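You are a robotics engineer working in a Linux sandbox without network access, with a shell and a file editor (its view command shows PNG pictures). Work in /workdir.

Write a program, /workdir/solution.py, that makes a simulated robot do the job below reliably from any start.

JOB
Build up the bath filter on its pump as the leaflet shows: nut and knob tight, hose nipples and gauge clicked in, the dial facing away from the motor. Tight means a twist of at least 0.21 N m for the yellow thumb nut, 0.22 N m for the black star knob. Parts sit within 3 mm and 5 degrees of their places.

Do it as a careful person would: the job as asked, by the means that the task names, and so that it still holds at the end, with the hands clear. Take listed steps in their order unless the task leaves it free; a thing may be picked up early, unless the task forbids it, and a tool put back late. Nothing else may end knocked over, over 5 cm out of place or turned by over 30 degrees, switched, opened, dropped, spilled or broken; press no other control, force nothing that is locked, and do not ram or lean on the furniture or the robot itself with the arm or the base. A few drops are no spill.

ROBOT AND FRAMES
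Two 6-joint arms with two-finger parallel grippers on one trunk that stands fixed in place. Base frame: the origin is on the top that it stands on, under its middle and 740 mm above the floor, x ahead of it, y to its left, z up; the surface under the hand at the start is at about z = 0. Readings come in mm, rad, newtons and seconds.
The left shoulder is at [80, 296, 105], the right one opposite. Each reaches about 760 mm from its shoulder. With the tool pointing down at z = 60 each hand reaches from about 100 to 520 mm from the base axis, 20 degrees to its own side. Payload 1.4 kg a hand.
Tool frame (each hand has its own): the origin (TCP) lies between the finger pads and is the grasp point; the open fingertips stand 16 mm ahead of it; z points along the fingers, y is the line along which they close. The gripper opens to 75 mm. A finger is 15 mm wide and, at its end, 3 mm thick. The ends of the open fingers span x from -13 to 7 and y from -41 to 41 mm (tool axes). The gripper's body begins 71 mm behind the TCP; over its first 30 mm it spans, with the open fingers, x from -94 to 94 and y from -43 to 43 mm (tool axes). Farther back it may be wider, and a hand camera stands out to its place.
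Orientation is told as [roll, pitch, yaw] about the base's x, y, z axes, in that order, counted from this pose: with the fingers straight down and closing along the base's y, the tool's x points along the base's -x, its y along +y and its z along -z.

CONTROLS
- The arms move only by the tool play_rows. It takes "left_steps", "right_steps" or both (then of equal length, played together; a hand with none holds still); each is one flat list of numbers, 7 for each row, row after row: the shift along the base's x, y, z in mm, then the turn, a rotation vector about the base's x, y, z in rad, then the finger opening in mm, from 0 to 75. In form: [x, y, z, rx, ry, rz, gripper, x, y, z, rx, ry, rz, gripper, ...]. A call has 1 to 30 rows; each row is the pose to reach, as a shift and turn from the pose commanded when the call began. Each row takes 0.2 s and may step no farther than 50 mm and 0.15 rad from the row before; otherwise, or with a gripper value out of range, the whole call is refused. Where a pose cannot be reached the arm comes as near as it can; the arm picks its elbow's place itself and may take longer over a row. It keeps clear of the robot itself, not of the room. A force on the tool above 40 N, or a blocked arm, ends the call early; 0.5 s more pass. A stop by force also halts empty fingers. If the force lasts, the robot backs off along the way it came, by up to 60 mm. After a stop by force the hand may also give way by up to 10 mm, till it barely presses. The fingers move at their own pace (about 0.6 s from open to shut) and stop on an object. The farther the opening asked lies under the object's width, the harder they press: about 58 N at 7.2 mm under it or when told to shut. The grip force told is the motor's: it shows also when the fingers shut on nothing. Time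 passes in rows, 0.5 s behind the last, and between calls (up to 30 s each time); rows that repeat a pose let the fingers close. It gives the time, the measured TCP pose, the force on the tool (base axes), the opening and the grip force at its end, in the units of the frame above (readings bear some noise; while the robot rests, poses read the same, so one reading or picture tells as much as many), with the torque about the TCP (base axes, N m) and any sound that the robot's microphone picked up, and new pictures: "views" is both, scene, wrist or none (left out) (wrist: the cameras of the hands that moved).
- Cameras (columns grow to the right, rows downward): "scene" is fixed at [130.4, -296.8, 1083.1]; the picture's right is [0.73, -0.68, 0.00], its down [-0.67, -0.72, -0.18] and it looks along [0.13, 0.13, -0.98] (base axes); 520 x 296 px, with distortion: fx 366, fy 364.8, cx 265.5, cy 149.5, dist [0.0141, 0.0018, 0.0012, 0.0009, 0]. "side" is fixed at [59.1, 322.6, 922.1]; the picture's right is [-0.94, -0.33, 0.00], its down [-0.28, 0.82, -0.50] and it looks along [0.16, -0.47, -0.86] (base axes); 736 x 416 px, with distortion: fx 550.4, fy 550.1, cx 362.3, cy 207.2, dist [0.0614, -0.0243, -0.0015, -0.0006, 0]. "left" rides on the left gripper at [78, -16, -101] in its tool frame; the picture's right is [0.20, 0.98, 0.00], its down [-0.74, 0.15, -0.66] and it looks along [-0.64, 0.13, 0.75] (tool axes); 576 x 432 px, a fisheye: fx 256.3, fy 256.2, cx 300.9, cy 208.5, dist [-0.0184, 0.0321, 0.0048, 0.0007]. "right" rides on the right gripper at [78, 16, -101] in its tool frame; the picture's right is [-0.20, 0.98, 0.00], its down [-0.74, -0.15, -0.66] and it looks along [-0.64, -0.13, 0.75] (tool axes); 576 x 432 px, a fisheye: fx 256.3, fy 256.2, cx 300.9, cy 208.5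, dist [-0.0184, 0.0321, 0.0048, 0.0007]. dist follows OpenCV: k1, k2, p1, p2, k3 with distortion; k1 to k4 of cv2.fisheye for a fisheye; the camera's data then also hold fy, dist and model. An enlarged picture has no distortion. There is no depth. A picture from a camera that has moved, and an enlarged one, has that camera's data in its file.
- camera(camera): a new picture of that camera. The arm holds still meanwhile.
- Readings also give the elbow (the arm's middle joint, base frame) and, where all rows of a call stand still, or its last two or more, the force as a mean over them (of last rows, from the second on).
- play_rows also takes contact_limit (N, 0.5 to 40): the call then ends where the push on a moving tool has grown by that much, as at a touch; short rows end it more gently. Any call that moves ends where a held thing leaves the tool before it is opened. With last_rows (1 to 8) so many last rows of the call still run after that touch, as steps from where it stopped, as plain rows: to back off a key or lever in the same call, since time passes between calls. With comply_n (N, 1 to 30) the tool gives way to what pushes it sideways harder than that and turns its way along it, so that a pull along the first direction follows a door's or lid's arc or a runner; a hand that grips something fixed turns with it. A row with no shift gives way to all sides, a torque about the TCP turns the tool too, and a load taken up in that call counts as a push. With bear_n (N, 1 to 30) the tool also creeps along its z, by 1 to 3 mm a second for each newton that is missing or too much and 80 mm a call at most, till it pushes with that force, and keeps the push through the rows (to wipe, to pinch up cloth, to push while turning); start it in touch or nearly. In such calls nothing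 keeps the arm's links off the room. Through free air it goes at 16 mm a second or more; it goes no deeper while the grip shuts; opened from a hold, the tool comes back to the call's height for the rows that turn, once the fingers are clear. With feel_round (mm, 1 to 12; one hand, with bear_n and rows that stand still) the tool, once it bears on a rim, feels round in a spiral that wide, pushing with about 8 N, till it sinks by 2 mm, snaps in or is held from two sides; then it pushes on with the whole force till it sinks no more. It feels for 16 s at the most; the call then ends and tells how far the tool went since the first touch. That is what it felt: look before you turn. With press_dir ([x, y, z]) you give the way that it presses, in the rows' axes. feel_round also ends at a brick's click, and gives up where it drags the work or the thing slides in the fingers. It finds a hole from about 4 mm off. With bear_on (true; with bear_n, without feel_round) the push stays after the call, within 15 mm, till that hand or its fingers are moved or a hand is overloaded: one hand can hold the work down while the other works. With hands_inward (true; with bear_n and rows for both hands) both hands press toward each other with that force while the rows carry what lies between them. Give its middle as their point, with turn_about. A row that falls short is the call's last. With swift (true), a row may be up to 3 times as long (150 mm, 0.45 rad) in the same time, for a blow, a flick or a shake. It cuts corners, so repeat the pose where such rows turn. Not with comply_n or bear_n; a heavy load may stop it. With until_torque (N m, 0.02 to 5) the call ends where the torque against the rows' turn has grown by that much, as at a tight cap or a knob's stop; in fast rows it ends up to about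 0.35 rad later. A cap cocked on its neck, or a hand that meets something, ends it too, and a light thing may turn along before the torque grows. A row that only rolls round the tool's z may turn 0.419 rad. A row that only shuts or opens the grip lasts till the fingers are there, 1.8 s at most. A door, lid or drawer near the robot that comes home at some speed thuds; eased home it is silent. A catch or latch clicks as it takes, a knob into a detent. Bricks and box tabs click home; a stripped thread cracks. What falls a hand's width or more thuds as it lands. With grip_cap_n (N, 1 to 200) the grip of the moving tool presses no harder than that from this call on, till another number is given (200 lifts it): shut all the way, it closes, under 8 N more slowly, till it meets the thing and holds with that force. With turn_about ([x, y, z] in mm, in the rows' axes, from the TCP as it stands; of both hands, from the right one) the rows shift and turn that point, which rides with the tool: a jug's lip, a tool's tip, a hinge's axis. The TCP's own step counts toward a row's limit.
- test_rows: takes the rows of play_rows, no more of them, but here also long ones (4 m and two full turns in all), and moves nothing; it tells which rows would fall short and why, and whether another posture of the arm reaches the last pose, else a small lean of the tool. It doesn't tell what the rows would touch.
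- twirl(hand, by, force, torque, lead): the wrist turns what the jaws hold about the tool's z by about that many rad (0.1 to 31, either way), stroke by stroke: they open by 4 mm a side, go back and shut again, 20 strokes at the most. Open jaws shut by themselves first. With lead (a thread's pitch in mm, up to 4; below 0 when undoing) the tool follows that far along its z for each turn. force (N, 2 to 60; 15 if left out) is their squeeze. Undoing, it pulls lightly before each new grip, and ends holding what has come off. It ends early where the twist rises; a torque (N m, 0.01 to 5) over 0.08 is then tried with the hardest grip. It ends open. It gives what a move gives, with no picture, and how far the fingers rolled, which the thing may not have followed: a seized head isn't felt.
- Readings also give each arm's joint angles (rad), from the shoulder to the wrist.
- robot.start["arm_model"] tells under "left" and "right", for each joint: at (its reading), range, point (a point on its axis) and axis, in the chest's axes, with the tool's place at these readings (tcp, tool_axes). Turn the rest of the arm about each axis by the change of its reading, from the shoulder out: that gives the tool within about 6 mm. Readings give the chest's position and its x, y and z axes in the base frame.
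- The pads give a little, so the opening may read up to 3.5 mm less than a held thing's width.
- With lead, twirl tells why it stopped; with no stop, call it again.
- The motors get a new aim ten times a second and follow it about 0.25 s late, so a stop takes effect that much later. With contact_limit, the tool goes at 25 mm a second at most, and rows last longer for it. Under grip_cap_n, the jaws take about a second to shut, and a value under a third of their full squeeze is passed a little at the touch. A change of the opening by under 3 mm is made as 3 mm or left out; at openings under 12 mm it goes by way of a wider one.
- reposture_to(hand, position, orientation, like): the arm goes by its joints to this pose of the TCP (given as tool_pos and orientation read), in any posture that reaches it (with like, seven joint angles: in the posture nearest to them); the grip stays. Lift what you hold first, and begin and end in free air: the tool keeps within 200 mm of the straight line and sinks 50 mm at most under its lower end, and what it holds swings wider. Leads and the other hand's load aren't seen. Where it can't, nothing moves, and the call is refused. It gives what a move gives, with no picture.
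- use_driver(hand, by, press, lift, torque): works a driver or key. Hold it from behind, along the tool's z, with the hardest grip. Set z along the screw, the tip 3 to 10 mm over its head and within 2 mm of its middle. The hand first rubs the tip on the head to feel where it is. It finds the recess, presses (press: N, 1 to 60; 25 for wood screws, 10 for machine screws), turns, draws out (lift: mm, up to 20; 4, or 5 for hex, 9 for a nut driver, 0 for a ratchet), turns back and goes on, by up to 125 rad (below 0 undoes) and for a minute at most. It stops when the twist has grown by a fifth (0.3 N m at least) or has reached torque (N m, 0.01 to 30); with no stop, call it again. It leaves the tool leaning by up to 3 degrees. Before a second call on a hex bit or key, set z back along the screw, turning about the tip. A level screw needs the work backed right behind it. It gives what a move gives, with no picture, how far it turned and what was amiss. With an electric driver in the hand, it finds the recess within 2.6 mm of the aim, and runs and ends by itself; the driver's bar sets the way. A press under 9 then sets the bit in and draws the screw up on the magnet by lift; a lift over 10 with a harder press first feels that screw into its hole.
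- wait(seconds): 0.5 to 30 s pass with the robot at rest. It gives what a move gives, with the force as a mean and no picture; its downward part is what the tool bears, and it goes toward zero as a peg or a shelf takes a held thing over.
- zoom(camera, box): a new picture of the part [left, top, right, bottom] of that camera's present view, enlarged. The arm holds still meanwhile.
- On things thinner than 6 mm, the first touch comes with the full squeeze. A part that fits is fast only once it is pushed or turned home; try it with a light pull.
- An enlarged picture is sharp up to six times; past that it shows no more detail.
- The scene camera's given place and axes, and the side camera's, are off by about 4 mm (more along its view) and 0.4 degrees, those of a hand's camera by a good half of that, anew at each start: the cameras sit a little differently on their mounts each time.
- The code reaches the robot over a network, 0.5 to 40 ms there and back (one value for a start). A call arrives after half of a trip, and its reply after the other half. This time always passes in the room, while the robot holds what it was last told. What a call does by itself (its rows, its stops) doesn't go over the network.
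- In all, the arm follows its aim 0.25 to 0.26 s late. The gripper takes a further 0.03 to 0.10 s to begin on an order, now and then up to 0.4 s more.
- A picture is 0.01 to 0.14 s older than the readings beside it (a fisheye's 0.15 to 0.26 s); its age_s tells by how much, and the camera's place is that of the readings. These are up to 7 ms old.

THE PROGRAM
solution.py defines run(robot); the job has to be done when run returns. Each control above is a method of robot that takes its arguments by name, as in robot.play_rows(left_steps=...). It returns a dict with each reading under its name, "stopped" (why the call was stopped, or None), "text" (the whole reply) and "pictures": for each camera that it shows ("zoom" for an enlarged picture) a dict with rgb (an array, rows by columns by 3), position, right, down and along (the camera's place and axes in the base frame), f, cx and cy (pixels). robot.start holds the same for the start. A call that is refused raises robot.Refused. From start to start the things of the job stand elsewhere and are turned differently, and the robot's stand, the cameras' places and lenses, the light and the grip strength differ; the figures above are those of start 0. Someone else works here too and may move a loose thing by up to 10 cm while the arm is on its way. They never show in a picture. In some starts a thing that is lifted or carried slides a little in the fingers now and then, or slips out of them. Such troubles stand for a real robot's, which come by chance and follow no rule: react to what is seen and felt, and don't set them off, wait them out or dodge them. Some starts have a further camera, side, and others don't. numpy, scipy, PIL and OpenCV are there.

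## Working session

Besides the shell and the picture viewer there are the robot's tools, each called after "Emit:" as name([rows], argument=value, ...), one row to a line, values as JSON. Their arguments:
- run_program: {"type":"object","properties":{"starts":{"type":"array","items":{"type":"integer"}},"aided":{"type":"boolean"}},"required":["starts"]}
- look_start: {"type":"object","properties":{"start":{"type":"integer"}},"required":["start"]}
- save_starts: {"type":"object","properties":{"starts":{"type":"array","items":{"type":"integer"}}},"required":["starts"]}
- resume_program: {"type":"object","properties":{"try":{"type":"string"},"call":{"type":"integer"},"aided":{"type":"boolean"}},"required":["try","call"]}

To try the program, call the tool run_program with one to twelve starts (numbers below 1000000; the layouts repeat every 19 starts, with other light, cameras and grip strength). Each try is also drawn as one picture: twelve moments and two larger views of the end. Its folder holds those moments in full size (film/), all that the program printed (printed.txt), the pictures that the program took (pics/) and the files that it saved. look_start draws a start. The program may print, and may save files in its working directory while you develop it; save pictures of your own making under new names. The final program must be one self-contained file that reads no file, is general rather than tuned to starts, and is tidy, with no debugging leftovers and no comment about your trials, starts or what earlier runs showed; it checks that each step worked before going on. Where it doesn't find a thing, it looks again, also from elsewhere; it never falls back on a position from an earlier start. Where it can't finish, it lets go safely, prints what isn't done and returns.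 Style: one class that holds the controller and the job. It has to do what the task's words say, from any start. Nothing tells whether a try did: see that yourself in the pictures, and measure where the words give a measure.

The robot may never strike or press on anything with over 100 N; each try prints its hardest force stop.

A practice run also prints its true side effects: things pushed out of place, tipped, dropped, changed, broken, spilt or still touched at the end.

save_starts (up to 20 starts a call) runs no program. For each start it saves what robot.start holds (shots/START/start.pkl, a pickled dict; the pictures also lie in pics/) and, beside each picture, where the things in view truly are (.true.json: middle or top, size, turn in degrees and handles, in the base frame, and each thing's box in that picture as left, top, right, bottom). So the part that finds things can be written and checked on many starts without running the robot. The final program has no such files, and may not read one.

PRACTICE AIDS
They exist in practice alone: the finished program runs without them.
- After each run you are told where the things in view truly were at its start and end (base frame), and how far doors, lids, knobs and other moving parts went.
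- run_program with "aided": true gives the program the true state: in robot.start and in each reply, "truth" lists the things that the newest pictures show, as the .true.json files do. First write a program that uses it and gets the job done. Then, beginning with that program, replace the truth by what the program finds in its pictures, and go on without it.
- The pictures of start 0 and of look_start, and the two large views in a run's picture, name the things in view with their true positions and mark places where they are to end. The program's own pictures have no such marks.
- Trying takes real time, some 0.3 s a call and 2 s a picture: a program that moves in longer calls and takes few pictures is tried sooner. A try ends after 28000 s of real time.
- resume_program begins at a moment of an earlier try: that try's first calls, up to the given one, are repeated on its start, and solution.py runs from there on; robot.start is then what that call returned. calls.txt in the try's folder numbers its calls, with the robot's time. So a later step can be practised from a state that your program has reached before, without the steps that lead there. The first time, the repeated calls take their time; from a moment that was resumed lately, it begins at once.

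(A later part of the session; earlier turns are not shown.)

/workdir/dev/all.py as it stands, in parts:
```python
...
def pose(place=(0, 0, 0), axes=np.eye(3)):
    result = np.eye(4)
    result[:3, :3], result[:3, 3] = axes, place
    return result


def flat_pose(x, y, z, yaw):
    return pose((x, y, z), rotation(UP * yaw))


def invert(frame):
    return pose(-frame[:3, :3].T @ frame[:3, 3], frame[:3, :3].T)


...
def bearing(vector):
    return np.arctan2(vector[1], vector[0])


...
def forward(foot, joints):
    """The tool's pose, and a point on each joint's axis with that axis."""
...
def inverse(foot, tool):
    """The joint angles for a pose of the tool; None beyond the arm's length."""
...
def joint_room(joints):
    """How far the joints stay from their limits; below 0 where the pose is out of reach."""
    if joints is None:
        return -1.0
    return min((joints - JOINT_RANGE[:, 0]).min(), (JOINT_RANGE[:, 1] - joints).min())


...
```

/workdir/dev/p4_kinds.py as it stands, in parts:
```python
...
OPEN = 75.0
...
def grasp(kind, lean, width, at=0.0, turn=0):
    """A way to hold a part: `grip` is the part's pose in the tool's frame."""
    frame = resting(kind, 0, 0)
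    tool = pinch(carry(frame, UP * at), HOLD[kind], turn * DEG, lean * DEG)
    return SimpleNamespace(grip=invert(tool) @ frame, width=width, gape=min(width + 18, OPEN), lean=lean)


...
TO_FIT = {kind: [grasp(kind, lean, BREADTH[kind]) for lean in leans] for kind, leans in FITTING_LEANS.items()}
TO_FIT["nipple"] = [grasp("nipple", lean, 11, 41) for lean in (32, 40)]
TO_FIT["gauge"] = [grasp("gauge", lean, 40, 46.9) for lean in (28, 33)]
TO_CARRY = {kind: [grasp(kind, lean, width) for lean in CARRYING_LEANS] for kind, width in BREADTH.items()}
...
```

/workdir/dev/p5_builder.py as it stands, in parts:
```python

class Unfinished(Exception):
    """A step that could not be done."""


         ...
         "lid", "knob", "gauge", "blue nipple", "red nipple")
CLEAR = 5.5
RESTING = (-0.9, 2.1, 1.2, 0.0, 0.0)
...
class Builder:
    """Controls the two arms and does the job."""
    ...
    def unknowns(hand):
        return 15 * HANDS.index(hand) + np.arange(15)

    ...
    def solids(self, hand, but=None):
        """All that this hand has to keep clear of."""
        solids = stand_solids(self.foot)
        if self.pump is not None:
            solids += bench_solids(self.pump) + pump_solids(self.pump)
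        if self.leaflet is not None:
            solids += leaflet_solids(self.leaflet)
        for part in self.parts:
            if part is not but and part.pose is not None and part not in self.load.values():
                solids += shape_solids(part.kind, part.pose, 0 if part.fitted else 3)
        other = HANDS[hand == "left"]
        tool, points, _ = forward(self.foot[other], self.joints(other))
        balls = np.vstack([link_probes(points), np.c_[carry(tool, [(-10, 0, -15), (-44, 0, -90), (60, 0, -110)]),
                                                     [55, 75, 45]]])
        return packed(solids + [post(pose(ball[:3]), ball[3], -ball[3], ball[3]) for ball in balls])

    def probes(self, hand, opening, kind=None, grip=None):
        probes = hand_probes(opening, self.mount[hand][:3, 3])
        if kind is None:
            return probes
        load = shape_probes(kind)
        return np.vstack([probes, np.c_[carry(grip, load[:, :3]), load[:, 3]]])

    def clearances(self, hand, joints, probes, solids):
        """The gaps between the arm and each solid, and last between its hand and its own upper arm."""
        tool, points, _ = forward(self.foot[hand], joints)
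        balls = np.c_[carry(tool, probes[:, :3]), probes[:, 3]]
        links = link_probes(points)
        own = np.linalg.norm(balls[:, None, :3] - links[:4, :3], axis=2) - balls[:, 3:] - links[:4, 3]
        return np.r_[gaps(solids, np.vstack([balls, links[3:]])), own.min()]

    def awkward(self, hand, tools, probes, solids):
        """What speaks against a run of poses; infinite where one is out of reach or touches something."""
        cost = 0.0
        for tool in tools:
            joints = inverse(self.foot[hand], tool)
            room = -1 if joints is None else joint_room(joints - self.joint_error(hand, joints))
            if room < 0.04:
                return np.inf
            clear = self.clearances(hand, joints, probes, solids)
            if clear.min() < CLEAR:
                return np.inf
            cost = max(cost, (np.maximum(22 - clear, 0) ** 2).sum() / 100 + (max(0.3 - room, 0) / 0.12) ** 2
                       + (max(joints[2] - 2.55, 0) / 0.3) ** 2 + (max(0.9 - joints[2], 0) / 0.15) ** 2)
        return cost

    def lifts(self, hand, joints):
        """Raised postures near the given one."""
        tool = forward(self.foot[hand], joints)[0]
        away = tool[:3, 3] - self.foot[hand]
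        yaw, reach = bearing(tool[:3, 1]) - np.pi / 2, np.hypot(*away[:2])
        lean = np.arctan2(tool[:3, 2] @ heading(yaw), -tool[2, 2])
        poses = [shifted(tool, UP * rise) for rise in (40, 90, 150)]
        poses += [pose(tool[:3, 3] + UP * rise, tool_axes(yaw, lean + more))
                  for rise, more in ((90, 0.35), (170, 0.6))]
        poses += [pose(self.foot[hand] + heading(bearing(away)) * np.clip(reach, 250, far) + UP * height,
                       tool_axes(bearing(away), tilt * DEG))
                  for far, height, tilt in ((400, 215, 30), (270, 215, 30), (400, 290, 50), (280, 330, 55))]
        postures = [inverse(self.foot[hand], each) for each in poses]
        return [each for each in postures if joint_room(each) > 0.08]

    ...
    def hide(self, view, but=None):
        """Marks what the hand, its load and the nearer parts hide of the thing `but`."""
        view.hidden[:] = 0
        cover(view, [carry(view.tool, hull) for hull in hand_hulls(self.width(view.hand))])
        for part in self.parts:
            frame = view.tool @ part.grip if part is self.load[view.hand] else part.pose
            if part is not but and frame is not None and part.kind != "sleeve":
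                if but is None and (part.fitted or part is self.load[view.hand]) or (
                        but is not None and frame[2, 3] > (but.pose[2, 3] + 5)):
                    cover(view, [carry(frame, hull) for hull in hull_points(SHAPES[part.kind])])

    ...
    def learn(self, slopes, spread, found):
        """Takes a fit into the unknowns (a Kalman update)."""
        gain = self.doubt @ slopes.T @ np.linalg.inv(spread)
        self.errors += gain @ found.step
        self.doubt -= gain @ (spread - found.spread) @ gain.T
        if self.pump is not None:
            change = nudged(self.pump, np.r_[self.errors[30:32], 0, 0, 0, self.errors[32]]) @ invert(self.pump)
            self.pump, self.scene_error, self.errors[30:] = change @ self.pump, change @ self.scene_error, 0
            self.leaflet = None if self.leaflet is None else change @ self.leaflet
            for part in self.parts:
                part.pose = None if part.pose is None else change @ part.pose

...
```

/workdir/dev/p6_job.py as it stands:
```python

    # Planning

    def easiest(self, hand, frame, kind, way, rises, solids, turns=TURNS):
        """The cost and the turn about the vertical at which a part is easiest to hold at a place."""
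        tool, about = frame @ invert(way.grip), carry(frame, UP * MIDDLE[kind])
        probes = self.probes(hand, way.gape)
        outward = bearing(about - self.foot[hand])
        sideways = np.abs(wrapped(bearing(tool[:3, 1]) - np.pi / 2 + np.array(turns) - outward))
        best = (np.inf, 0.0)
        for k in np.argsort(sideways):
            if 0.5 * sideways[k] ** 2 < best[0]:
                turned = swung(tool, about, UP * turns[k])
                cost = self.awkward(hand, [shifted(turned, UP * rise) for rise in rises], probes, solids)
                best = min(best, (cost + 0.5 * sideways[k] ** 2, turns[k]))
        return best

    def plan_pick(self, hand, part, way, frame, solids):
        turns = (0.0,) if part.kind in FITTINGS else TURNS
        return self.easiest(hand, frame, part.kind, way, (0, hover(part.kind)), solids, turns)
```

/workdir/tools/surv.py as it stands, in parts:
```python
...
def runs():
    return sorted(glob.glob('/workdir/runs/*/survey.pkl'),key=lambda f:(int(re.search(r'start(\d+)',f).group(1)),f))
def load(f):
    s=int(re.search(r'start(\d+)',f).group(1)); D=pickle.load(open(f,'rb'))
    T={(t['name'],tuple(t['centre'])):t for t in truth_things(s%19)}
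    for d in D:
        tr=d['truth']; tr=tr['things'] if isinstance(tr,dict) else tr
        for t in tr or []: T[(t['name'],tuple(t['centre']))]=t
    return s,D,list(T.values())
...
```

```bash
cd /workdir; cat dev/p4b_find.py; cat tools/devrun.py tools/exp.py tools/lib.py tools/surv.py; cat solution.py; cat /tmp/r1.py; ls runs
```

```text
# Finding things in a view straight down

def middle(part):
    return carry(part.pose, UP * MIDDLE[part.kind])


def apart(part, other):
    return np.linalg.norm((middle(part) - middle(other))[:2])


def colour_maps(view):
    """How well each pixel has each of the parts' colours, judged against the bench's own colour."""
    near = project(view.lens, view.camera, [(x, y, 0) for x in range(60, 480, 12) for y in range(-480, 400, 12)])
    near = near[within(view.hidden, near) & (sample(view.hidden, near) == 0)]
    seen = sample(view.tones, near)
    view.bench = np.median(seen[seen[:, 1] >= np.percentile(seen[:, 1], 40)], 0)
    light, warm, green = np.moveaxis(view.tones - view.bench, -1, 0).astype(np.float32)

    def over(value, soft):
        return np.clip(0.5 + value / soft, 0, 1)

    grey = over(-warm - 0.12, 0.12) * over(warm + 0.62, 0.15)
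    return {"red": over(-green - 0.17, 0.15), "yellow": over(green - 0.1, 0.1), "blue": over(-warm - 0.68, 0.3),
            "light": grey * over(light + 0.12, 0.2), "dark": grey * over(0.1 - light, 0.2), "clear": 1 + 0 * light}


def edge_maps(view):
    """The doubled direction of the edge at each pixel, as two maps that fade where there is none."""
    dy, dx = np.gradient(view.tones, axis=(0, 1))
    xx, xy, yy = (dx * dx).sum(2), (dx * dy).sum(2), (dy * dy).sum(2)
    weight = (view.hidden == 0) / (xx + yy + 0.02 ** 2)
    return np.float32((xx - yy) * weight), np.float32(2 * xy * weight)


def gathered(view, image, points, weights):
    """At each pixel, the weighted mean of an image over points that are laid round it."""
    eye = view.camera[:3, 3]
    offsets = points[:, :2] * (1, -1) * view.lens["f"] / (eye[2] - points[:, 2:3])
    half = int(np.abs(offsets).max()) + 3
    kernel = np.zeros((2 * half + 1,) * 2, np.float32)
    np.add.at(kernel, tuple(np.round(offsets[:, ::-1] + half).astype(int).T), weights / len(points))
    return cv2.filter2D(np.float32(image), -1, kernel, borderType=cv2.BORDER_CONSTANT)


def edge_score(view, maps, edges):
    doubled = -2 * np.arctan2(edges[:, 4], edges[:, 3]) + np.pi
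    return gathered(view, maps[0], edges, np.cos(doubled)) + gathered(view, maps[1], edges, np.sin(doubled))


def find_pump(view):
    """The pump's pose from its two rings and its deck's edges, or None."""
    colours = colour_maps(view)
    decal = np.vstack([ring(UP * DECK, radius, 24) for radius in (8, 11, 2.5, 16)])
    scores = (gathered(view, colours[name], decal, np.repeat([2, 2, -1, -3], 24)) for name in ("red", "blue"))
    reds, blues = ([unproject(view, pixel, DECK) for pixel in peaks(score, 0.35, 8)] for score in scores)
    guesses = [flat_pose(*(red + blue)[:2] / 2, 0, bearing(red - blue)) @ pose((0, -60, 0))
               for red in reds for blue in blues if abs(np.linalg.norm(red - blue) - 42) < 6]
    fits = [fit(view, lambda eye: DECK_EDGES, guess, np.diag([4, 4, 0.1, 1e-3, 1e-3, 0.07]) ** 2, reach=7)
            for guess in guesses]
    return max((each for each in fits if each.support > 0.45), key=lambda each: each.support, default=None)


def find_leaflet(view, pump):
    """The leaflet's pose from the lower edge of its sheet, which stands behind the pump, or None."""
    paper = np.clip((view.tones[..., 0] - view.bench[0] - 0.25) / 0.15, -1, 1) * (view.hidden == 0)
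    bands = ((line((4, -208, 0), (4, 208, 0), 100), 1), (line((-5, -208, 0), (-5, 208, 0), 100), -1),
             (line((4, 214, 0), (4, 270, 0), 25), -1), (line((4, -214, 0), (4, -270, 0), 25), -1))
    points, weights = np.vstack([band for band, _ in bands]), np.hstack([[sign] * len(band) for band, sign in bands])
    window = np.zeros_like(view.hidden)
    corners = carry(pump, [(110, -250, 0), (290, -250, 0), (290, 250, 0), (110, 250, 0)])
    cv2.fillConvexPoly(window, project(view.lens, view.camera, corners).astype(np.int32), 1)
    best, frame = 0.3, None
    for yaw in bearing(pump[:3, 0]) + np.arange(-20, 20.1, 1.25) * DEG:
        score = gathered(view, paper, carry(flat_pose(0, 0, 0, yaw), points[:, :3]), weights) * window
        if score.max() > best:
            best = score.max()
            frame = flat_pose(*unproject(view, np.unravel_index(score.argmax(), score.shape)[::-1], 0), yaw)
    return frame


def lying_pose(view, colour, kind, place):
    """How well and in which pose a fitting's outline (a gauge's stem) fits the colour round a place."""
    along = np.arange(2, 53, 2.5)
    wall = np.interp(along, (15, 16, 29, 30), (5, 9.7, 9.7, 5.4))
    rows = [(0 * along, side * (wall + more), along, weight + 0 * along)
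            for side in (-1, 1) for more, weight in ((-2.5, 2), (2.5, -2))]
    marks = np.vstack([np.transpose(row) for row in rows] + [[(0, y, z, -4) for y in (-3, 0, 3) for z in (-3, 57)]])
    span = np.arange(-6, 7.0)
    if kind == "gauge":
        marks, span = np.array([(0, y, z, 1) for y in (-3, 3) for z in range(3, 24, 2)], float), np.zeros(1)
    shifts = np.stack(np.meshgrid(span, span), -1).reshape(-1, 2)
    frames = [resting(kind, *(place + heading(yaw) * (ANCHOR[kind] - MIDDLE[kind]))[:2], yaw)
              for yaw in np.arange(0, 360, 5) * DEG]
    scores = np.array([sample(colour, shifts[:, None] + project(view.lens, view.camera, carry(frame, marks[:, :3])))
                       @ marks[:, 3] / len(marks) for frame in frames])
    turn, shift = np.unravel_index(ndimage.gaussian_filter1d(scores, 1.5, 0, mode="wrap").argmax(), scores.shape)
    return scores[turn, shift], shifted(frames[turn], np.r_[shifts[shift] * (1, -1), 0] * PLAN_STEP)


def sleeve_pose(view, pixel):
    """How well and where the sleeve fits a ring that is either its top or its foot."""
    spread = np.diag([4, 4, 0.1, 1e-3, 1e-3, 1e-3]) ** 2
    found = max((fit(view, lambda eye: outline(SHAPES["sleeve"], eye), resting("sleeve", *unproject(view, pixel, height)[:2]),
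                     spread) for height in (0, HEIGHT["sleeve"])), key=lambda each: each.support)
    return found.support, found.pose


def find_parts(view, barred):
    """Things on the bench that look like parts, the likeliest first; none with its middle on a barred pixel."""
    colours, maps, found = colour_maps(view), edge_maps(view), []
    for kind, (rims, radii, tints) in FACES.items():
        top = HEIGHT[kind] * (0.6 if kind == "nipple" else 1)
        face = np.vstack([ring(UP * top, radius, 16)[:, :3] for radius in radii])
        edges = [ring(UP * top, radius, int(4 * radius)) for radius in rims]
        shape = edge_score(view, maps, np.vstack(edges)) if edges else 1.0
        for tint in tints:
            scores = shape * gathered(view, colours[tint], face, 1) * (barred == 0)
            for pixel in peaks(scores + 1e-3 * cv2.blur(scores, (9, 9)), 0.3, 8, 8):
                place, score = unproject(view, pixel, top) * (1, 1, 0), scores[pixel[1], pixel[0]]
                frame = pose(place)
                if kind in FITTINGS:
                    match, frame = lying_pose(view, colours["yellow" if kind == "gauge" else tint], kind, place)
                    score *= 1.2 * match
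                elif kind == "sleeve":
                    match, frame = sleeve_pose(view, pixel)
                    score = (score + match) / 2
                tone = np.median(sample(view.tones, project(view.lens, view.camera, face + place)), 0) - view.bench
                found.append(SimpleNamespace(kind=kind, tint=tint, pose=frame, pixel=pixel, tone=tone, score=score))
    kept = []
    for each in sorted(found, key=lambda each: -each.score):
        if all(np.linalg.norm(each.pixel - other.pixel) > 16 and apart(each, other) > 20 for other in kept):
            kept.append(each)
    return kept


# Seen from above: the radii of a part's round edges, those at which its colour shows, and its colours

FACES = {"disc": ((22.8, 6.8), (11, 18), ("blue", "light", "dark")), "nut": ((15.6, 6.6), (9, 13), ("yellow",)),
         "lid": ((29, 5), (12, 23), ("light",)), "knob": ((17,), (3, 11), ("dark",)),
         "sleeve": ((26.3, 30.3), (10,), ("clear",)), "nipple": ((), (3, 7), ("red", "blue")),
         "gauge": ((20,), (3, 13), ("dark",))}
ANCHOR = {"nipple": 22.4, "gauge": 46.9}
"""Development wrapper: logging, overlays and checkpoints around the job code."""
import os,sys,pickle,time,json
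os.environ.setdefault('OMP_NUM_THREADS','1')
sys.path.insert(0,'/workdir/tools')
import lib
from lib import *
class Proxy:
    def __init__(s,robot): s.r=robot; s.start=robot.start; s.Refused=robot.Refused; s.n=0; s.log=[]; s.truth=robot.start.get('truth'); s.verbose=False
    def __getattr__(s,name):
        def f(**k):
            r=getattr(s.r,name)(**k); s.n+=1
            if r.get('truth') is not None: s.truth=r['truth']
            s.log.append((s.n,name,k,{a:b for a,b in r.items() if a not in('pictures',)}))
            if r.get('stopped'): print(f'   [{s.n}] STOP',r['stopped'])
            for l in r['text'].split('\n'):
                if any(w in l.lower() for w in('sound','click','thud','crack','heard','short')): print(f'   [{s.n}] TEXT',l)
            return r
        return f
FITS=[]; PROXY=[None]
_fit=lib.fit
def logged_fit(view,edges_of,guess,spread,search=0.0,reach=2.5):
    f=_fit(view,edges_of,guess,spread,search,reach); who=sys._getframe(1).f_code.co_name
    n=PROXY[0].n; k=len(FITS)
    loc=sys._getframe(1).f_locals; part=loc.get('part'); nm=getattr(part,'name','')
    print(f'   [{n}] fit{k} {who} {nm} step',f.step[:3],np.degrees(f.step[3:]),'sup %.2f n %d sur %.1f'%(f.support,f.count,f.surprise))
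    FITS.append(dict(n=n,who=who,name=nm,kind=getattr(part,'kind',''),lens={a:b for a,b in view.lens.items() if a!='rgb'},camera=view.camera,hidden=np.packbits(view.hidden),guess=guess,spread=spread,search=search,reach=reach,pose=f.pose,support=f.support,width=PROXY[0].b.width(view.hand) if hasattr(view,'hand') else 0))
    rgb=view.lens['rgb']; im=overlay(view.lens,view.camera,[(edges_of,f.pose,(0,255,0))],gain=float(np.clip(110/rgb.mean(),1,2.2)),view=view)
    cs,_=cv2.findContours(view.hidden,cv2.RETR_LIST,cv2.CHAIN_APPROX_SIMPLE); cv2.drawContours(im,cs,-1,(255,0,255),1)
    cv2.putText(im,f'{who} {nm} {f.support:.2f}',(4,im.shape[0]-8),0,.6,(0,255,255),2)
    cv2.imwrite(f'f{k:03d}.jpg',im)
    if not os.path.exists(f'r{n:04d}.npy'): pass
    return f
lib.fit=fit=logged_fit
def begin(robot,resume=None):
    p=Proxy(robot); PROXY[0]=p
    if resume:
        d=pickle.load(open(resume,'rb')); b=Builder.__new__(Builder); b.__dict__.update(d['b']); b.robot=p; p.n=d['n']
        b.state.update({k:v for k,v in robot.start.items() if k!='pictures'})
    else: b=Builder(p)
    p.b=b
    return b,p
def checkpoint(b,tag=''):
    p=b.robot; pickle.dump(dict(n=p.n,b={k:v for k,v in b.__dict__.items() if k!='robot'}),open(f'cp{p.n}.pkl','wb'))
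    print(f'== checkpoint {p.n} t={b.state["t"]} {tag}')
def finish(b):
    pickle.dump(dict(fits=FITS,log=b.robot.log),open('log.pkl','wb'))
    print('errors L',np.degrees(b.errors[:9]),b.errors[9:12],np.degrees(b.errors[12:15])); print('errors R',np.degrees(b.errors[15:24]),b.errors[24:27],np.degrees(b.errors[27:30]))
NAMES={'blue filter grid':('blue grid','disc'),'white filter disc':('white disc','disc'),'black carbon disc':('carbon disc','disc'),'steel press plate':('steel plate','disc'),'clear filter sleeve':('sleeve','sleeve'),'grey filter lid':('lid','lid'),'yellow thumb nut':('nut','nut'),'black star knob':('knob','knob'),'red hose nipple':('red nipple','nipple'),'blue hose nipple':('blue nipple','nipple'),'pressure gauge':('gauge','gauge')}
def truth_things(start):
    import glob
    T={}
    for f in glob.glob(f'/workdir/shots/{start}/pics/*.true.json'):
        for t in json.load(open(f))['things']: T[(t['name'],tuple(t['centre']))]=t
    return list(T.values())
def truth_pose(t):
    name,kind=NAMES[t['name']]; c=t['centre']
    if kind in('nipple','gauge'):
        return flat_pose(c[0],c[1],9.7 if kind=='nipple' else 10,(t['yaw']-90)*DEG)@pose(axes=rotation([0,np.pi/2,0]))@pose((0,0,-27 if kind=='nipple' else -33.4))
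    return flat_pose(c[0],c[1],0,0)
def use_truth(b,start):
    for t in truth_things(start):
        if t['name'] in NAMES:
            name,kind=NAMES[t['name']]; b.parts.append(Part(name,kind,truth_pose(t)))
        c=t['centre']
        if t['name']=='fittings holder': b.pump=flat_pose(c[0],c[1],0,(t['yaw']+90)*DEG)@pose((5,355,0))
        if t['name']=='filter leaflet': b.leaflet=flat_pose(c[0],c[1],0,(t['yaw']+90)*DEG)@pose((-97,0,0))
def report(b,h,tag=''):
    s=b.state; print(f'  {tag} t={s["t"]} tool',b.tool(h)[:3,3],'F',s[h+'_force'],'T',s[h+'_wrist_torque'],'w',s[h+'_grip_width'],s[h+'_finger_force'])
from devrun import *
def tool_for(part,pump,z,yaw,xy=(0,0)):
    foot=carry(part.grip,(0,0,0)); up=part.grip[:3,2]
    axes=tool_axes(yaw,np.arctan2(-up[0],-up[2]))
    axes=rotation(np.cross(axes@up,pump[:3,2]))@axes
    return pose(carry(pump,(*xy,z))-axes@foot,axes)
def rel(b,h,part,pump,tag='rel'):
    r=invert(pump)@b.tool(h)@part.grip; print('    ',tag,r[:3,3],'tilt',np.degrees(r[:2,2]))
def above(b,h,part,zs=(175,158,156),low=90,yaw=None):
    if yaw is None:
        cost,yaw=b.best_yaw(h,b.pump[:3,3],lambda y:[tool_for(part,b.pump,z,y) for z in(zs[0],low)],b.probes(h,gape(part.kind)),b.solids(h))
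        print('place',cost,np.degrees(yaw))
    b.travel(h,tool_for(part,b.pump,zs[0],yaw))
    for z in zs[1:]:
        pump=b.see_pump(h); b.see_load(h); rel(b,h,part,pump)
        b.settle(h,tool_for(part,pump,z,yaw),0.5)
    pump=b.see_pump(h); rel(b,h,part,pump)
    return pump,yaw
def get(b,h,name,leans):
    part=min((q for q in b.parts if q.name==name and not q.fitted),key=lambda q:abs(np.linalg.norm(q.pose[:3,3]-b.foot[h])-300))
    for lean in leans:
        cost,yaw=b.plan_grasp(h,part,part.pose,lean*DEG)
        if cost<np.inf: break
    print('pick',name,part.pose[:3,3],cost,np.degrees(yaw),lean)
    print(b.pick(h,part,yaw,lean*DEG)); report(b,h)
    return part
def leave(b,h,part,z,rise):
    b.grip(h,gape(part.kind)); part.pose=b.pump@pose((0,0,z)); b.load[h]=None; part.fitted=True
    b.play(h,[shifted(b.tool(h),UP*rise)],pace=25,still=2)
def arc(kind,frame,y0,y1,lean,drop=0):
    n=int(np.ceil(abs(y1-y0)/0.14))
    return [shifted(grasp_on(kind,frame,y0+(y1-y0)*k/n,lean),-UP*drop*k/n) for k in range(1,n+1)]
def see_on_rod(b,h,part,pump,dz=3):
    view=b.look(h,carry(part.pose,UP*MIDDLE[part.kind]),SIZE[part.kind]+12); b.hide(view,part)
    f=fit(view,lambda e:outline(SHAPES[part.kind],e),part.pose,np.diag([.7,.7,dz,.01,.01,.001 if part.kind!='knob' else .5])**2,search=2*dz)
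    print('    on rod',(invert(pump)@f.pose)[:3,3]); return f
def yaw_of(T): return bearing(T[:3,1])-np.pi/2
def lean_of(T): return np.arctan2(T[:3,2]@heading(yaw_of(T)),-T[2,2])
import glob, os
_src=''.join(open(f).read() for f in sorted(glob.glob('/workdir/dev/p*.py')))
exec(compile(_src,'/workdir/dev/all.py','exec'))
open('/workdir/dev/all.py','w').write(_src)
np.set_printoptions(precision=2,suppress=True,linewidth=200)
def overlay(pic,camera,items,gain=1.6,scale=1,view=None):
    im=np.clip(pic['rgb'][:,:,::-1]*gain,0,255).astype(np.uint8).copy()
    im=cv2.resize(im,None,fx=scale,fy=scale,interpolation=cv2.INTER_CUBIC)
    v=view or make_view(pic,camera)
    for edges_of,frame,col in items:
        _,px,_=seen_edges(v,edges_of,frame)
        for p in px: cv2.circle(im,tuple(int(round(x)) for x in ((p+.5)*scale-.5)*8),8,col,-1,cv2.LINE_AA,3)
    return im
from devrun import *
import glob,re
def runs():
    return sorted(glob.glob('/workdir/runs/*/survey.pkl'),key=lambda f:(int(re.search(r'start(\d+)',f).group(1)),f))
def load(f):
    s=int(re.search(r'start(\d+)',f).group(1)); D=pickle.load(open(f,'rb'))
    T={(t['name'],tuple(t['centre'])):t for t in truth_things(s%19)}
    for d in D:
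        tr=d['truth']; tr=tr['things'] if isinstance(tr,dict) else tr
        for t in tr or []: T[(t['name'],tuple(t['centre']))]=t
    return s,D,list(T.values())
def ortho(pics,z,mm=1.5,x=(-200,850),y=(-850,800)):
    X,Y=np.meshgrid(np.arange(x[1],x[0],-mm),np.arange(y[1],y[0],-mm),indexing='ij')
    P=np.c_[X.ravel(),Y.ravel(),np.full(X.size,z)]; out=np.zeros(X.shape+(3,),np.uint8)
    for p in pics:
        px=project(p,camera_pose(p),P).reshape(X.shape+(2,)); m=within(p['rgb'][...,0],px,0)
        out[m]=sample(p['rgb'],px)[m]
    return out
def pv(d): return plan_view([(p,camera_pose(p)) for p in d['tiles']],(-200,-900),(850,900))
class R: pass
def builder(s,d=None):
    r=R(); r.start=pickle.load(open(f'/workdir/shots/{s%19}/start.pkl','rb')); b=Builder(r)
    if d: b.state.update(d['state'])
    return b
import sys; sys.path.insert(0,'/workdir/tools')
from devrun import *
def run(robot):
    b,p=begin(robot); out=[]
    for sw in (None,0):
        if sw==0:
            for h in HANDS: b.rise(h)
        wr={h:b.call('camera',camera=h)['pictures'][h] for h in HANDS} if sw==0 else None
        pics=b.call('camera',camera='scene')['pictures']; truth=p.truth
        V=b.overview()
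        out.append(dict(swing=sw,scene=pics['scene'],tiles=[v.lens for v in V],state=dict(b.state),truth=truth,wrist=wr))
    pickle.dump(out,open('survey.pkl','wb'))
import sys; sys.path.insert(0,'/workdir/tools')
from devrun import *
class R: pass
def setj(b,h,q):
    T=forward(b.foot[h],np.array(q,float))[0]; b.state[h+'_tool_pos']=T[:3,3]; b.state[h+'_orientation']=Rotation.from_matrix(T[:3,:3]@np.diag([-1.,1,-1])).as_euler('xyz')
for s in range(19):
    r=R(); r.start=pickle.load(open(f'/workdir/shots/{s}/start.pkl','rb')); b=Builder(r); use_truth(b,s)
    for h in HANDS: setj(b,h,[0,-.9,2.1,1.2,0,0])
    out=[]
    allp=list(b.parts)
    print('start',s,'pump',b.pump[:2,3],round(np.degrees(bearing(b.pump[:3,0]))),len(allp),'leaflet' if b.leaflet is not None else '')
    for part in allp:
        b.parts=[q for q in allp if q is part or (STEPS.index(q.name)>=STEPS.index(part.name) or q.kind in FITTINGS)]
        c={h:min((b.plan_pick(h,part,w,part.pose,b.solids(h,part))[0],w.lean) for w in TO_CARRY[part.kind]) for h in HANDS}
        m=carry(part.pose,UP*MIDDLE[part.kind])
        if min(v[0] for v in c.values())>6:
            print('    ',part.name,m[:2],'r',[round(np.linalg.norm((m-b.foot[h])[:2])) for h in HANDS],'pumpframe',carry(invert(b.pump),m)[:2],c, 'off',[round(np.degrees(wrapped(bearing(-part.pose[:3,2])-bearing(m-b.foot[h])))) for h in HANDS] if part.kind in FITTINGS else '')
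002_start0
003_start17
004_start17
005_start12
006_start12
007_start12
008_start12
009_start12
010_start12
011_start12
012_start12
013_start12
014_start12
015_start12
016_start12
017_start12
018_start0
018_start1
018_start2
019_start10
019_start11
019_start12
019_start13
019_start2
019_start3
019_start4
019_start5
019_start6
019_start7
019_start8
019_start9
```

View /workdir/start0/pics/000_scene.png

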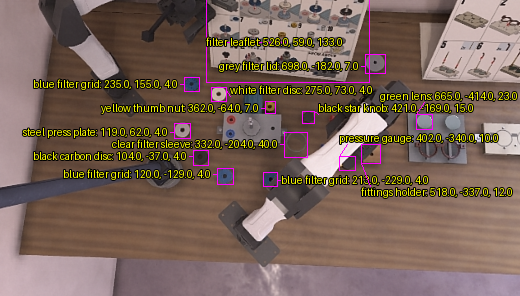

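View /workdir/start0/pics/000_side.png

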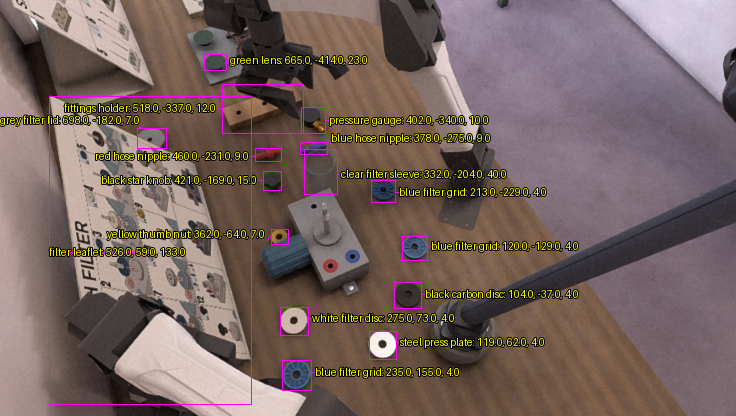

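```bash
cd /workdir; python3 - <<'E'
import re
s=open('dev/p4_kinds.py').read()
s=s.replace('gape=min(width + 18, OPEN)','gape=min(width + 12, OPEN)')
s=s.replace('''TO_FIT["nipple"] = [grasp("nipple", lean, 11, 41) for lean in (32, 40)]
TO_FIT["gauge"] = [grasp("gauge", lean, 40, 46.9) for lean in (28, 33)]''','''TO_FIT["nipple"] = [grasp("nipple", lean, 11, 41) for lean in (32, 40)]
TO_FIT["gauge"] = [grasp("gauge", lean, 40, 46.9) for lean in (30, 38)]''')
s+='''

def leaflet_step(name, kind, tint, *seat):
    return SimpleNamespace(name=name, kind=kind, tint=tint, seat=np.array(seat, float))


# The leaflet's steps, each with the place of the part's foot in the pump's frame

STEPS = [leaflet_step("first blue grid", "disc", "blue", 0, 0, 56),
         leaflet_step("white disc", "disc", "light", 0, 0, 64),
         leaflet_step("second blue grid", "disc", "blue", 0, 0, 72),
         leaflet_step("carbon disc", "disc", "dark", 0, 0, 80),
         leaflet_step("third blue grid", "disc", "blue", 0, 0, 88),
         leaflet_step("steel plate", "disc", "light", 0, 0, 96),
         leaflet_step("thumb nut", "nut", "yellow", 0, 0, 104),
         leaflet_step("sleeve", "sleeve", "clear", 0, 0, DECK),
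         leaflet_step("lid", "lid", "light", 0, 0, 124),
         leaflet_step("star knob", "knob", "dark", 0, 0, 138),
         leaflet_step("gauge", "gauge", "dark", *PORTS["gauge"], DECK - 15.4),
         leaflet_step("blue nipple", "nipple", "blue", *PORTS["blue nipple"], DECK - 15.4),
         leaflet_step("red nipple", "nipple", "red", *PORTS["red nipple"], DECK - 15.4)]
'''
open('dev/p4_kinds.py','w').write(s)

s=open('dev/p5_builder.py').read()
a=s.index('class Unfinished'); b=s.index('CLEAR = 5.5')
s=s[:a]+s[b:]
s=s.replace('Unfinished','RuntimeError')
a=s.index('    def awkward'); b=s.index('    def lifts')
s=s[:a]+'''    def crowding(self, hand, tools, probes, solids):
        """How near a run of poses comes to things; infinite where it touches one."""
        cost = 0.0
        for tool in tools:
            clear = self.clearances(hand, inverse(self.foot[hand], tool), probes, solids)
            if clear.min() < CLEAR:
                return np.inf
            cost = max(cost, (np.maximum(22 - clear, 0) ** 2).sum() / 100)
        return cost

    def strain(self, hand, tool):
        """What speaks against the posture for a pose; infinite where it is out of reach."""
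        joints = inverse(self.foot[hand], tool)
        room = -1 if joints is None else joint_room(joints - self.errors[self.unknowns(hand)[:6]])
        if room < 0.05:
            return np.inf
        return ((max(0.3 - room, 0) / 0.12) ** 2 + (max(joints[2] - 2.55, 0) / 0.3) ** 2
                + (max(0.9 - joints[2], 0) / 0.15) ** 2 + 0.4 * joints[5] ** 2)

    def easiest(self, hand, runs, probes, solids, extra=0.0):
        """The cost and the number of the easiest of several runs of poses."""
        strains = np.array([max(self.strain(hand, tool) for tool in run) for run in runs]) + extra
        best = (np.inf, 0)
        for k in np.argsort(strains):
            if strains[k] < best[0]:
                best = min(best, (strains[k] + self.crowding(hand, runs[k], probes, solids), k))
        return best

'''+s[b:]
s=s.replace("if part is not but and part.pose is not None and part not in self.load.values():","if part is not but and not any(part is load for load in self.load.values()):")
s=s.replace("part.pose = None if part.pose is None else change @ part.pose","part.pose = change @ part.pose")
s=s.replace("if part is not but and frame is not None and part.kind != \"sleeve\":","if part is not but and part.kind != \"sleeve\":")
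open('dev/p5_builder.py','w').write(s)
open('dev/p6_job.py','w').write('')
E
cat > tools/mock.py <<'E'
"""Offline layouts with true places, arms folded."""
from devrun import *
class R: pass
def setj(b,h,q):
    T=forward(b.foot[h],np.array(q,float))[0]; b.state[h+'_tool_pos']=T[:3,3]; b.state[h+'_orientation']=Rotation.from_matrix(T[:3,:3]@np.diag([-1.,1,-1])).as_euler('xyz')
def bare(s=0):
    r=R(); r.start=pickle.load(open(f'/workdir/shots/{s%19}/start.pkl','rb')); b=Builder(r)
    for h in HANDS: setj(b,h,[0,-.9,2.1,1.2,0,0])
    return b
def tower(b,upto=10):
    for st in STEPS[:upto]: b.parts.append(SimpleNamespace(kind=st.kind,tint=st.tint,pose=b.pump@pose(st.seat),fitted=True,name=st.name))
E
cat > /tmp/f1.py <<'E'
import sys; sys.path.insert(0,'/workdir/tools')
from mock import *
P=pickle.load(open('/tmp/pl.pkl','rb'))
b=bare()
def show(c): return ''.join('.' if not np.isfinite(x) else str(min(int(x/2),9)) for x in c)
seen=set()
for s,(pump,leaf) in sorted(P.items()):
    key=(round(pump[0,3]/25),round(pump[1,3]/25))
    if key in seen: continue
    seen.add(key)
    b.pump,b.leaflet=pump,leaf; b.parts=[]; tower(b)
    print('layout',s,pump[:2,3],round(np.degrees(bearing(pump[:3,0]))))
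    for st in STEPS[10:]:
        ways=[('Q%d'%w.lean,w) for w in TO_FIT[st.kind]]+[('P30',grasp(st.kind,-30,*{'gauge':(40,46.9),'nipple':(11,41)}[st.kind],180))]
        for h in HANDS:
            S=b.solids(h); out=[]
            for n,w in ways:
                pr=b.probes(h,w.gape); c=[]
                for t in np.arange(0,360,15)*DEG:
                    run=[pump@flat_pose(*(st.seat+UP*r),t)@invert(w.grip) for r in (4,35)]
                    c.append(b.easiest(h,[run],pr,S)[0])
                if np.isfinite(c).any(): out.append(n+' '+show(c))
            if out: print('   %-11s %s '%(st.name,h[0]),'  '.join(out))
        if st.kind=='nipple': b.parts.append(SimpleNamespace(kind=st.kind,pose=b.pump@pose(st.seat),fitted=True))
E
export OMP_NUM_THREADS=1 OPENBLAS_NUM_THREADS=1; time python3 /tmp/f1.py
```

```text
layout 0 [276.53 -79.85] 45
   gauge       r  Q30 ...00...................  Q38 ...00...................  P30 .4100...................
   blue nipple l  Q32 .............1..........  Q40 .............1..........  P30 .............100000010..
   blue nipple r  Q32 ......................2.  Q40 ......................2.  P30 003.................1100
   red nipple  l  Q32 .............0..........  Q40 ............10.......2..  P30 ............10000000012.
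   red nipple  r  Q40 ...................212..  P30 ....................0112
layout 1 [341.21 157.86] 0
   gauge       l  Q30 .312....................  Q38 .311....................  P30 .42.....................
   gauge       r  Q30 ........0...............  Q38 ........0...............  P30 .41000000...............
   blue nipple l  Q32 ..1...............001...  Q40 ..1..............1001...  P30 003...............100000
   blue nipple r  P30 ..3.....................
   red nipple  l  Q32 ..................002...  Q40 ..................002...  P30 ..................100112
layout 2 [ 284.42 -202.53] 0
   gauge       r  Q30 ...100..................  Q38 ...1001.................  P30 .51002..................
   blue nipple l  Q32 1..............0........  Q40 0..............0........  P30 0..............000000000
   blue nipple r  Q32 1....................200  Q40 2....................100  P30 003...................00
   red nipple  l  Q32 6..............11.......  Q40 ...............11.......  P30 ................00000112
   red nipple  r  Q40 .....................1..  P30 ......................12
layout 3 [280.36 196.79] 1
   gauge       l  Q30 .21.....................  Q38 .211....................  P30 .42.....................
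   gauge       r  Q30 4.......20..............  Q38 4.......11..............  P30 .410000001..............
   blue nipple l  Q32 ..1...............1001..  Q40 ..1...............1001..  P30 103................200..
   red nipple  l  Q32 ..................100...  Q40 ..................0004..  P30 ...................00113
layout 4 [ 228.25 -192.62] 0
   gauge       r  Q30 ....01..................  Q38 ....01..................  P30 ....1...................
   blue nipple l  Q32 ...............0........  Q40 ..............20........  P30 0..............000000000
   blue nipple r  Q32 01......................  Q40 01......................  P30 003....................1
   red nipple  l  Q32 ...............0........  Q40 ...............0........  P30 ...............000000112
   red nipple  r  Q32 5.......................  Q40 .....................3..  P30 ......................33
layout 5 [ 296.18 -199.77] 0
   gauge       r  Q30 ...100..................  Q38 ...1001.................  P30 .41001..................
   blue nipple l  Q32 0..............02.......  Q40 0..............02.......  P30 0..............000000000
   blue nipple r  Q32 .....................100  Q40 .....................100  P30 003...................00
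   red nipple  l  Q32 6...............1.......  Q40 ................1.......  P30 ................00000112
   red nipple  r  Q40 .....................1..  P30 .....................312
layout 6 [ 345.1  -188.62] 0
   gauge       r  Q30 ....001.................  Q38 ....001.................  P30 .41000..................
   blue nipple l  Q32 2...............0.......  Q40 12..............0.......  P30 03..............00000000
   blue nipple r  Q32 .....................001  Q40 .....................001  P30 003..................200
   red nipple  l  Q32 ................0.......  Q40 ................0.......  P30 ................00000112
   red nipple  r  Q40 .....................1..  P30 .....................212
layout 7 [348.22  36.24] 90
   gauge       l  Q30 ...........3............  Q38 ...........2............  P30 ...........4............
   gauge       r  Q30 .33.....................  Q38 .33.....................  P30 .4......................
   blue nipple l  Q32 ..................101...  Q40 ..................101...  P30 .............1000000....
   blue nipple r  Q32 .21..............01.....  Q40 .21..............01.....  P30 003..............0000000
   red nipple  l  Q32 ..................201...  Q40 ..................200...  P30 ..........40000000002...
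   red nipple  r  Q32 .................00.....  Q40 .................00.....  P30 .................0000112
layout 9 [ 336.39 -192.31] 0
   gauge       r  Q30 ....002.................  Q38 ....001.................  P30 .41000..................
   blue nipple l  Q32 1..............31.......  Q40 1...............1.......  P30 0...............00000000
   blue nipple r  Q32 .....................000  Q40 .....................000  P30 003..................200
   red nipple  l  Q32 ................0.......  Q40 ................0.......  P30 ................00000112
   red nipple  r  Q40 .....................1..  P30 .....................212
layout 13 [335.22 150.02] 0
   gauge       l  Q30 .31.....................  Q38 .311....................  P30 .42.....................
   gauge       r  Q30 ........0...............  Q38 6.......0...............  P30 .41000000...............
   blue nipple l  Q32 ..1...............001...  Q40 ..1..............1001...  P30 003...............100000
   blue nipple r  P30 .13.....................
   red nipple  l  Q32 ..................003...  Q40 ..................003...  P30 ..................100112
real	0m5.142s
user	0m4.299s
sys	0m0.673s
```

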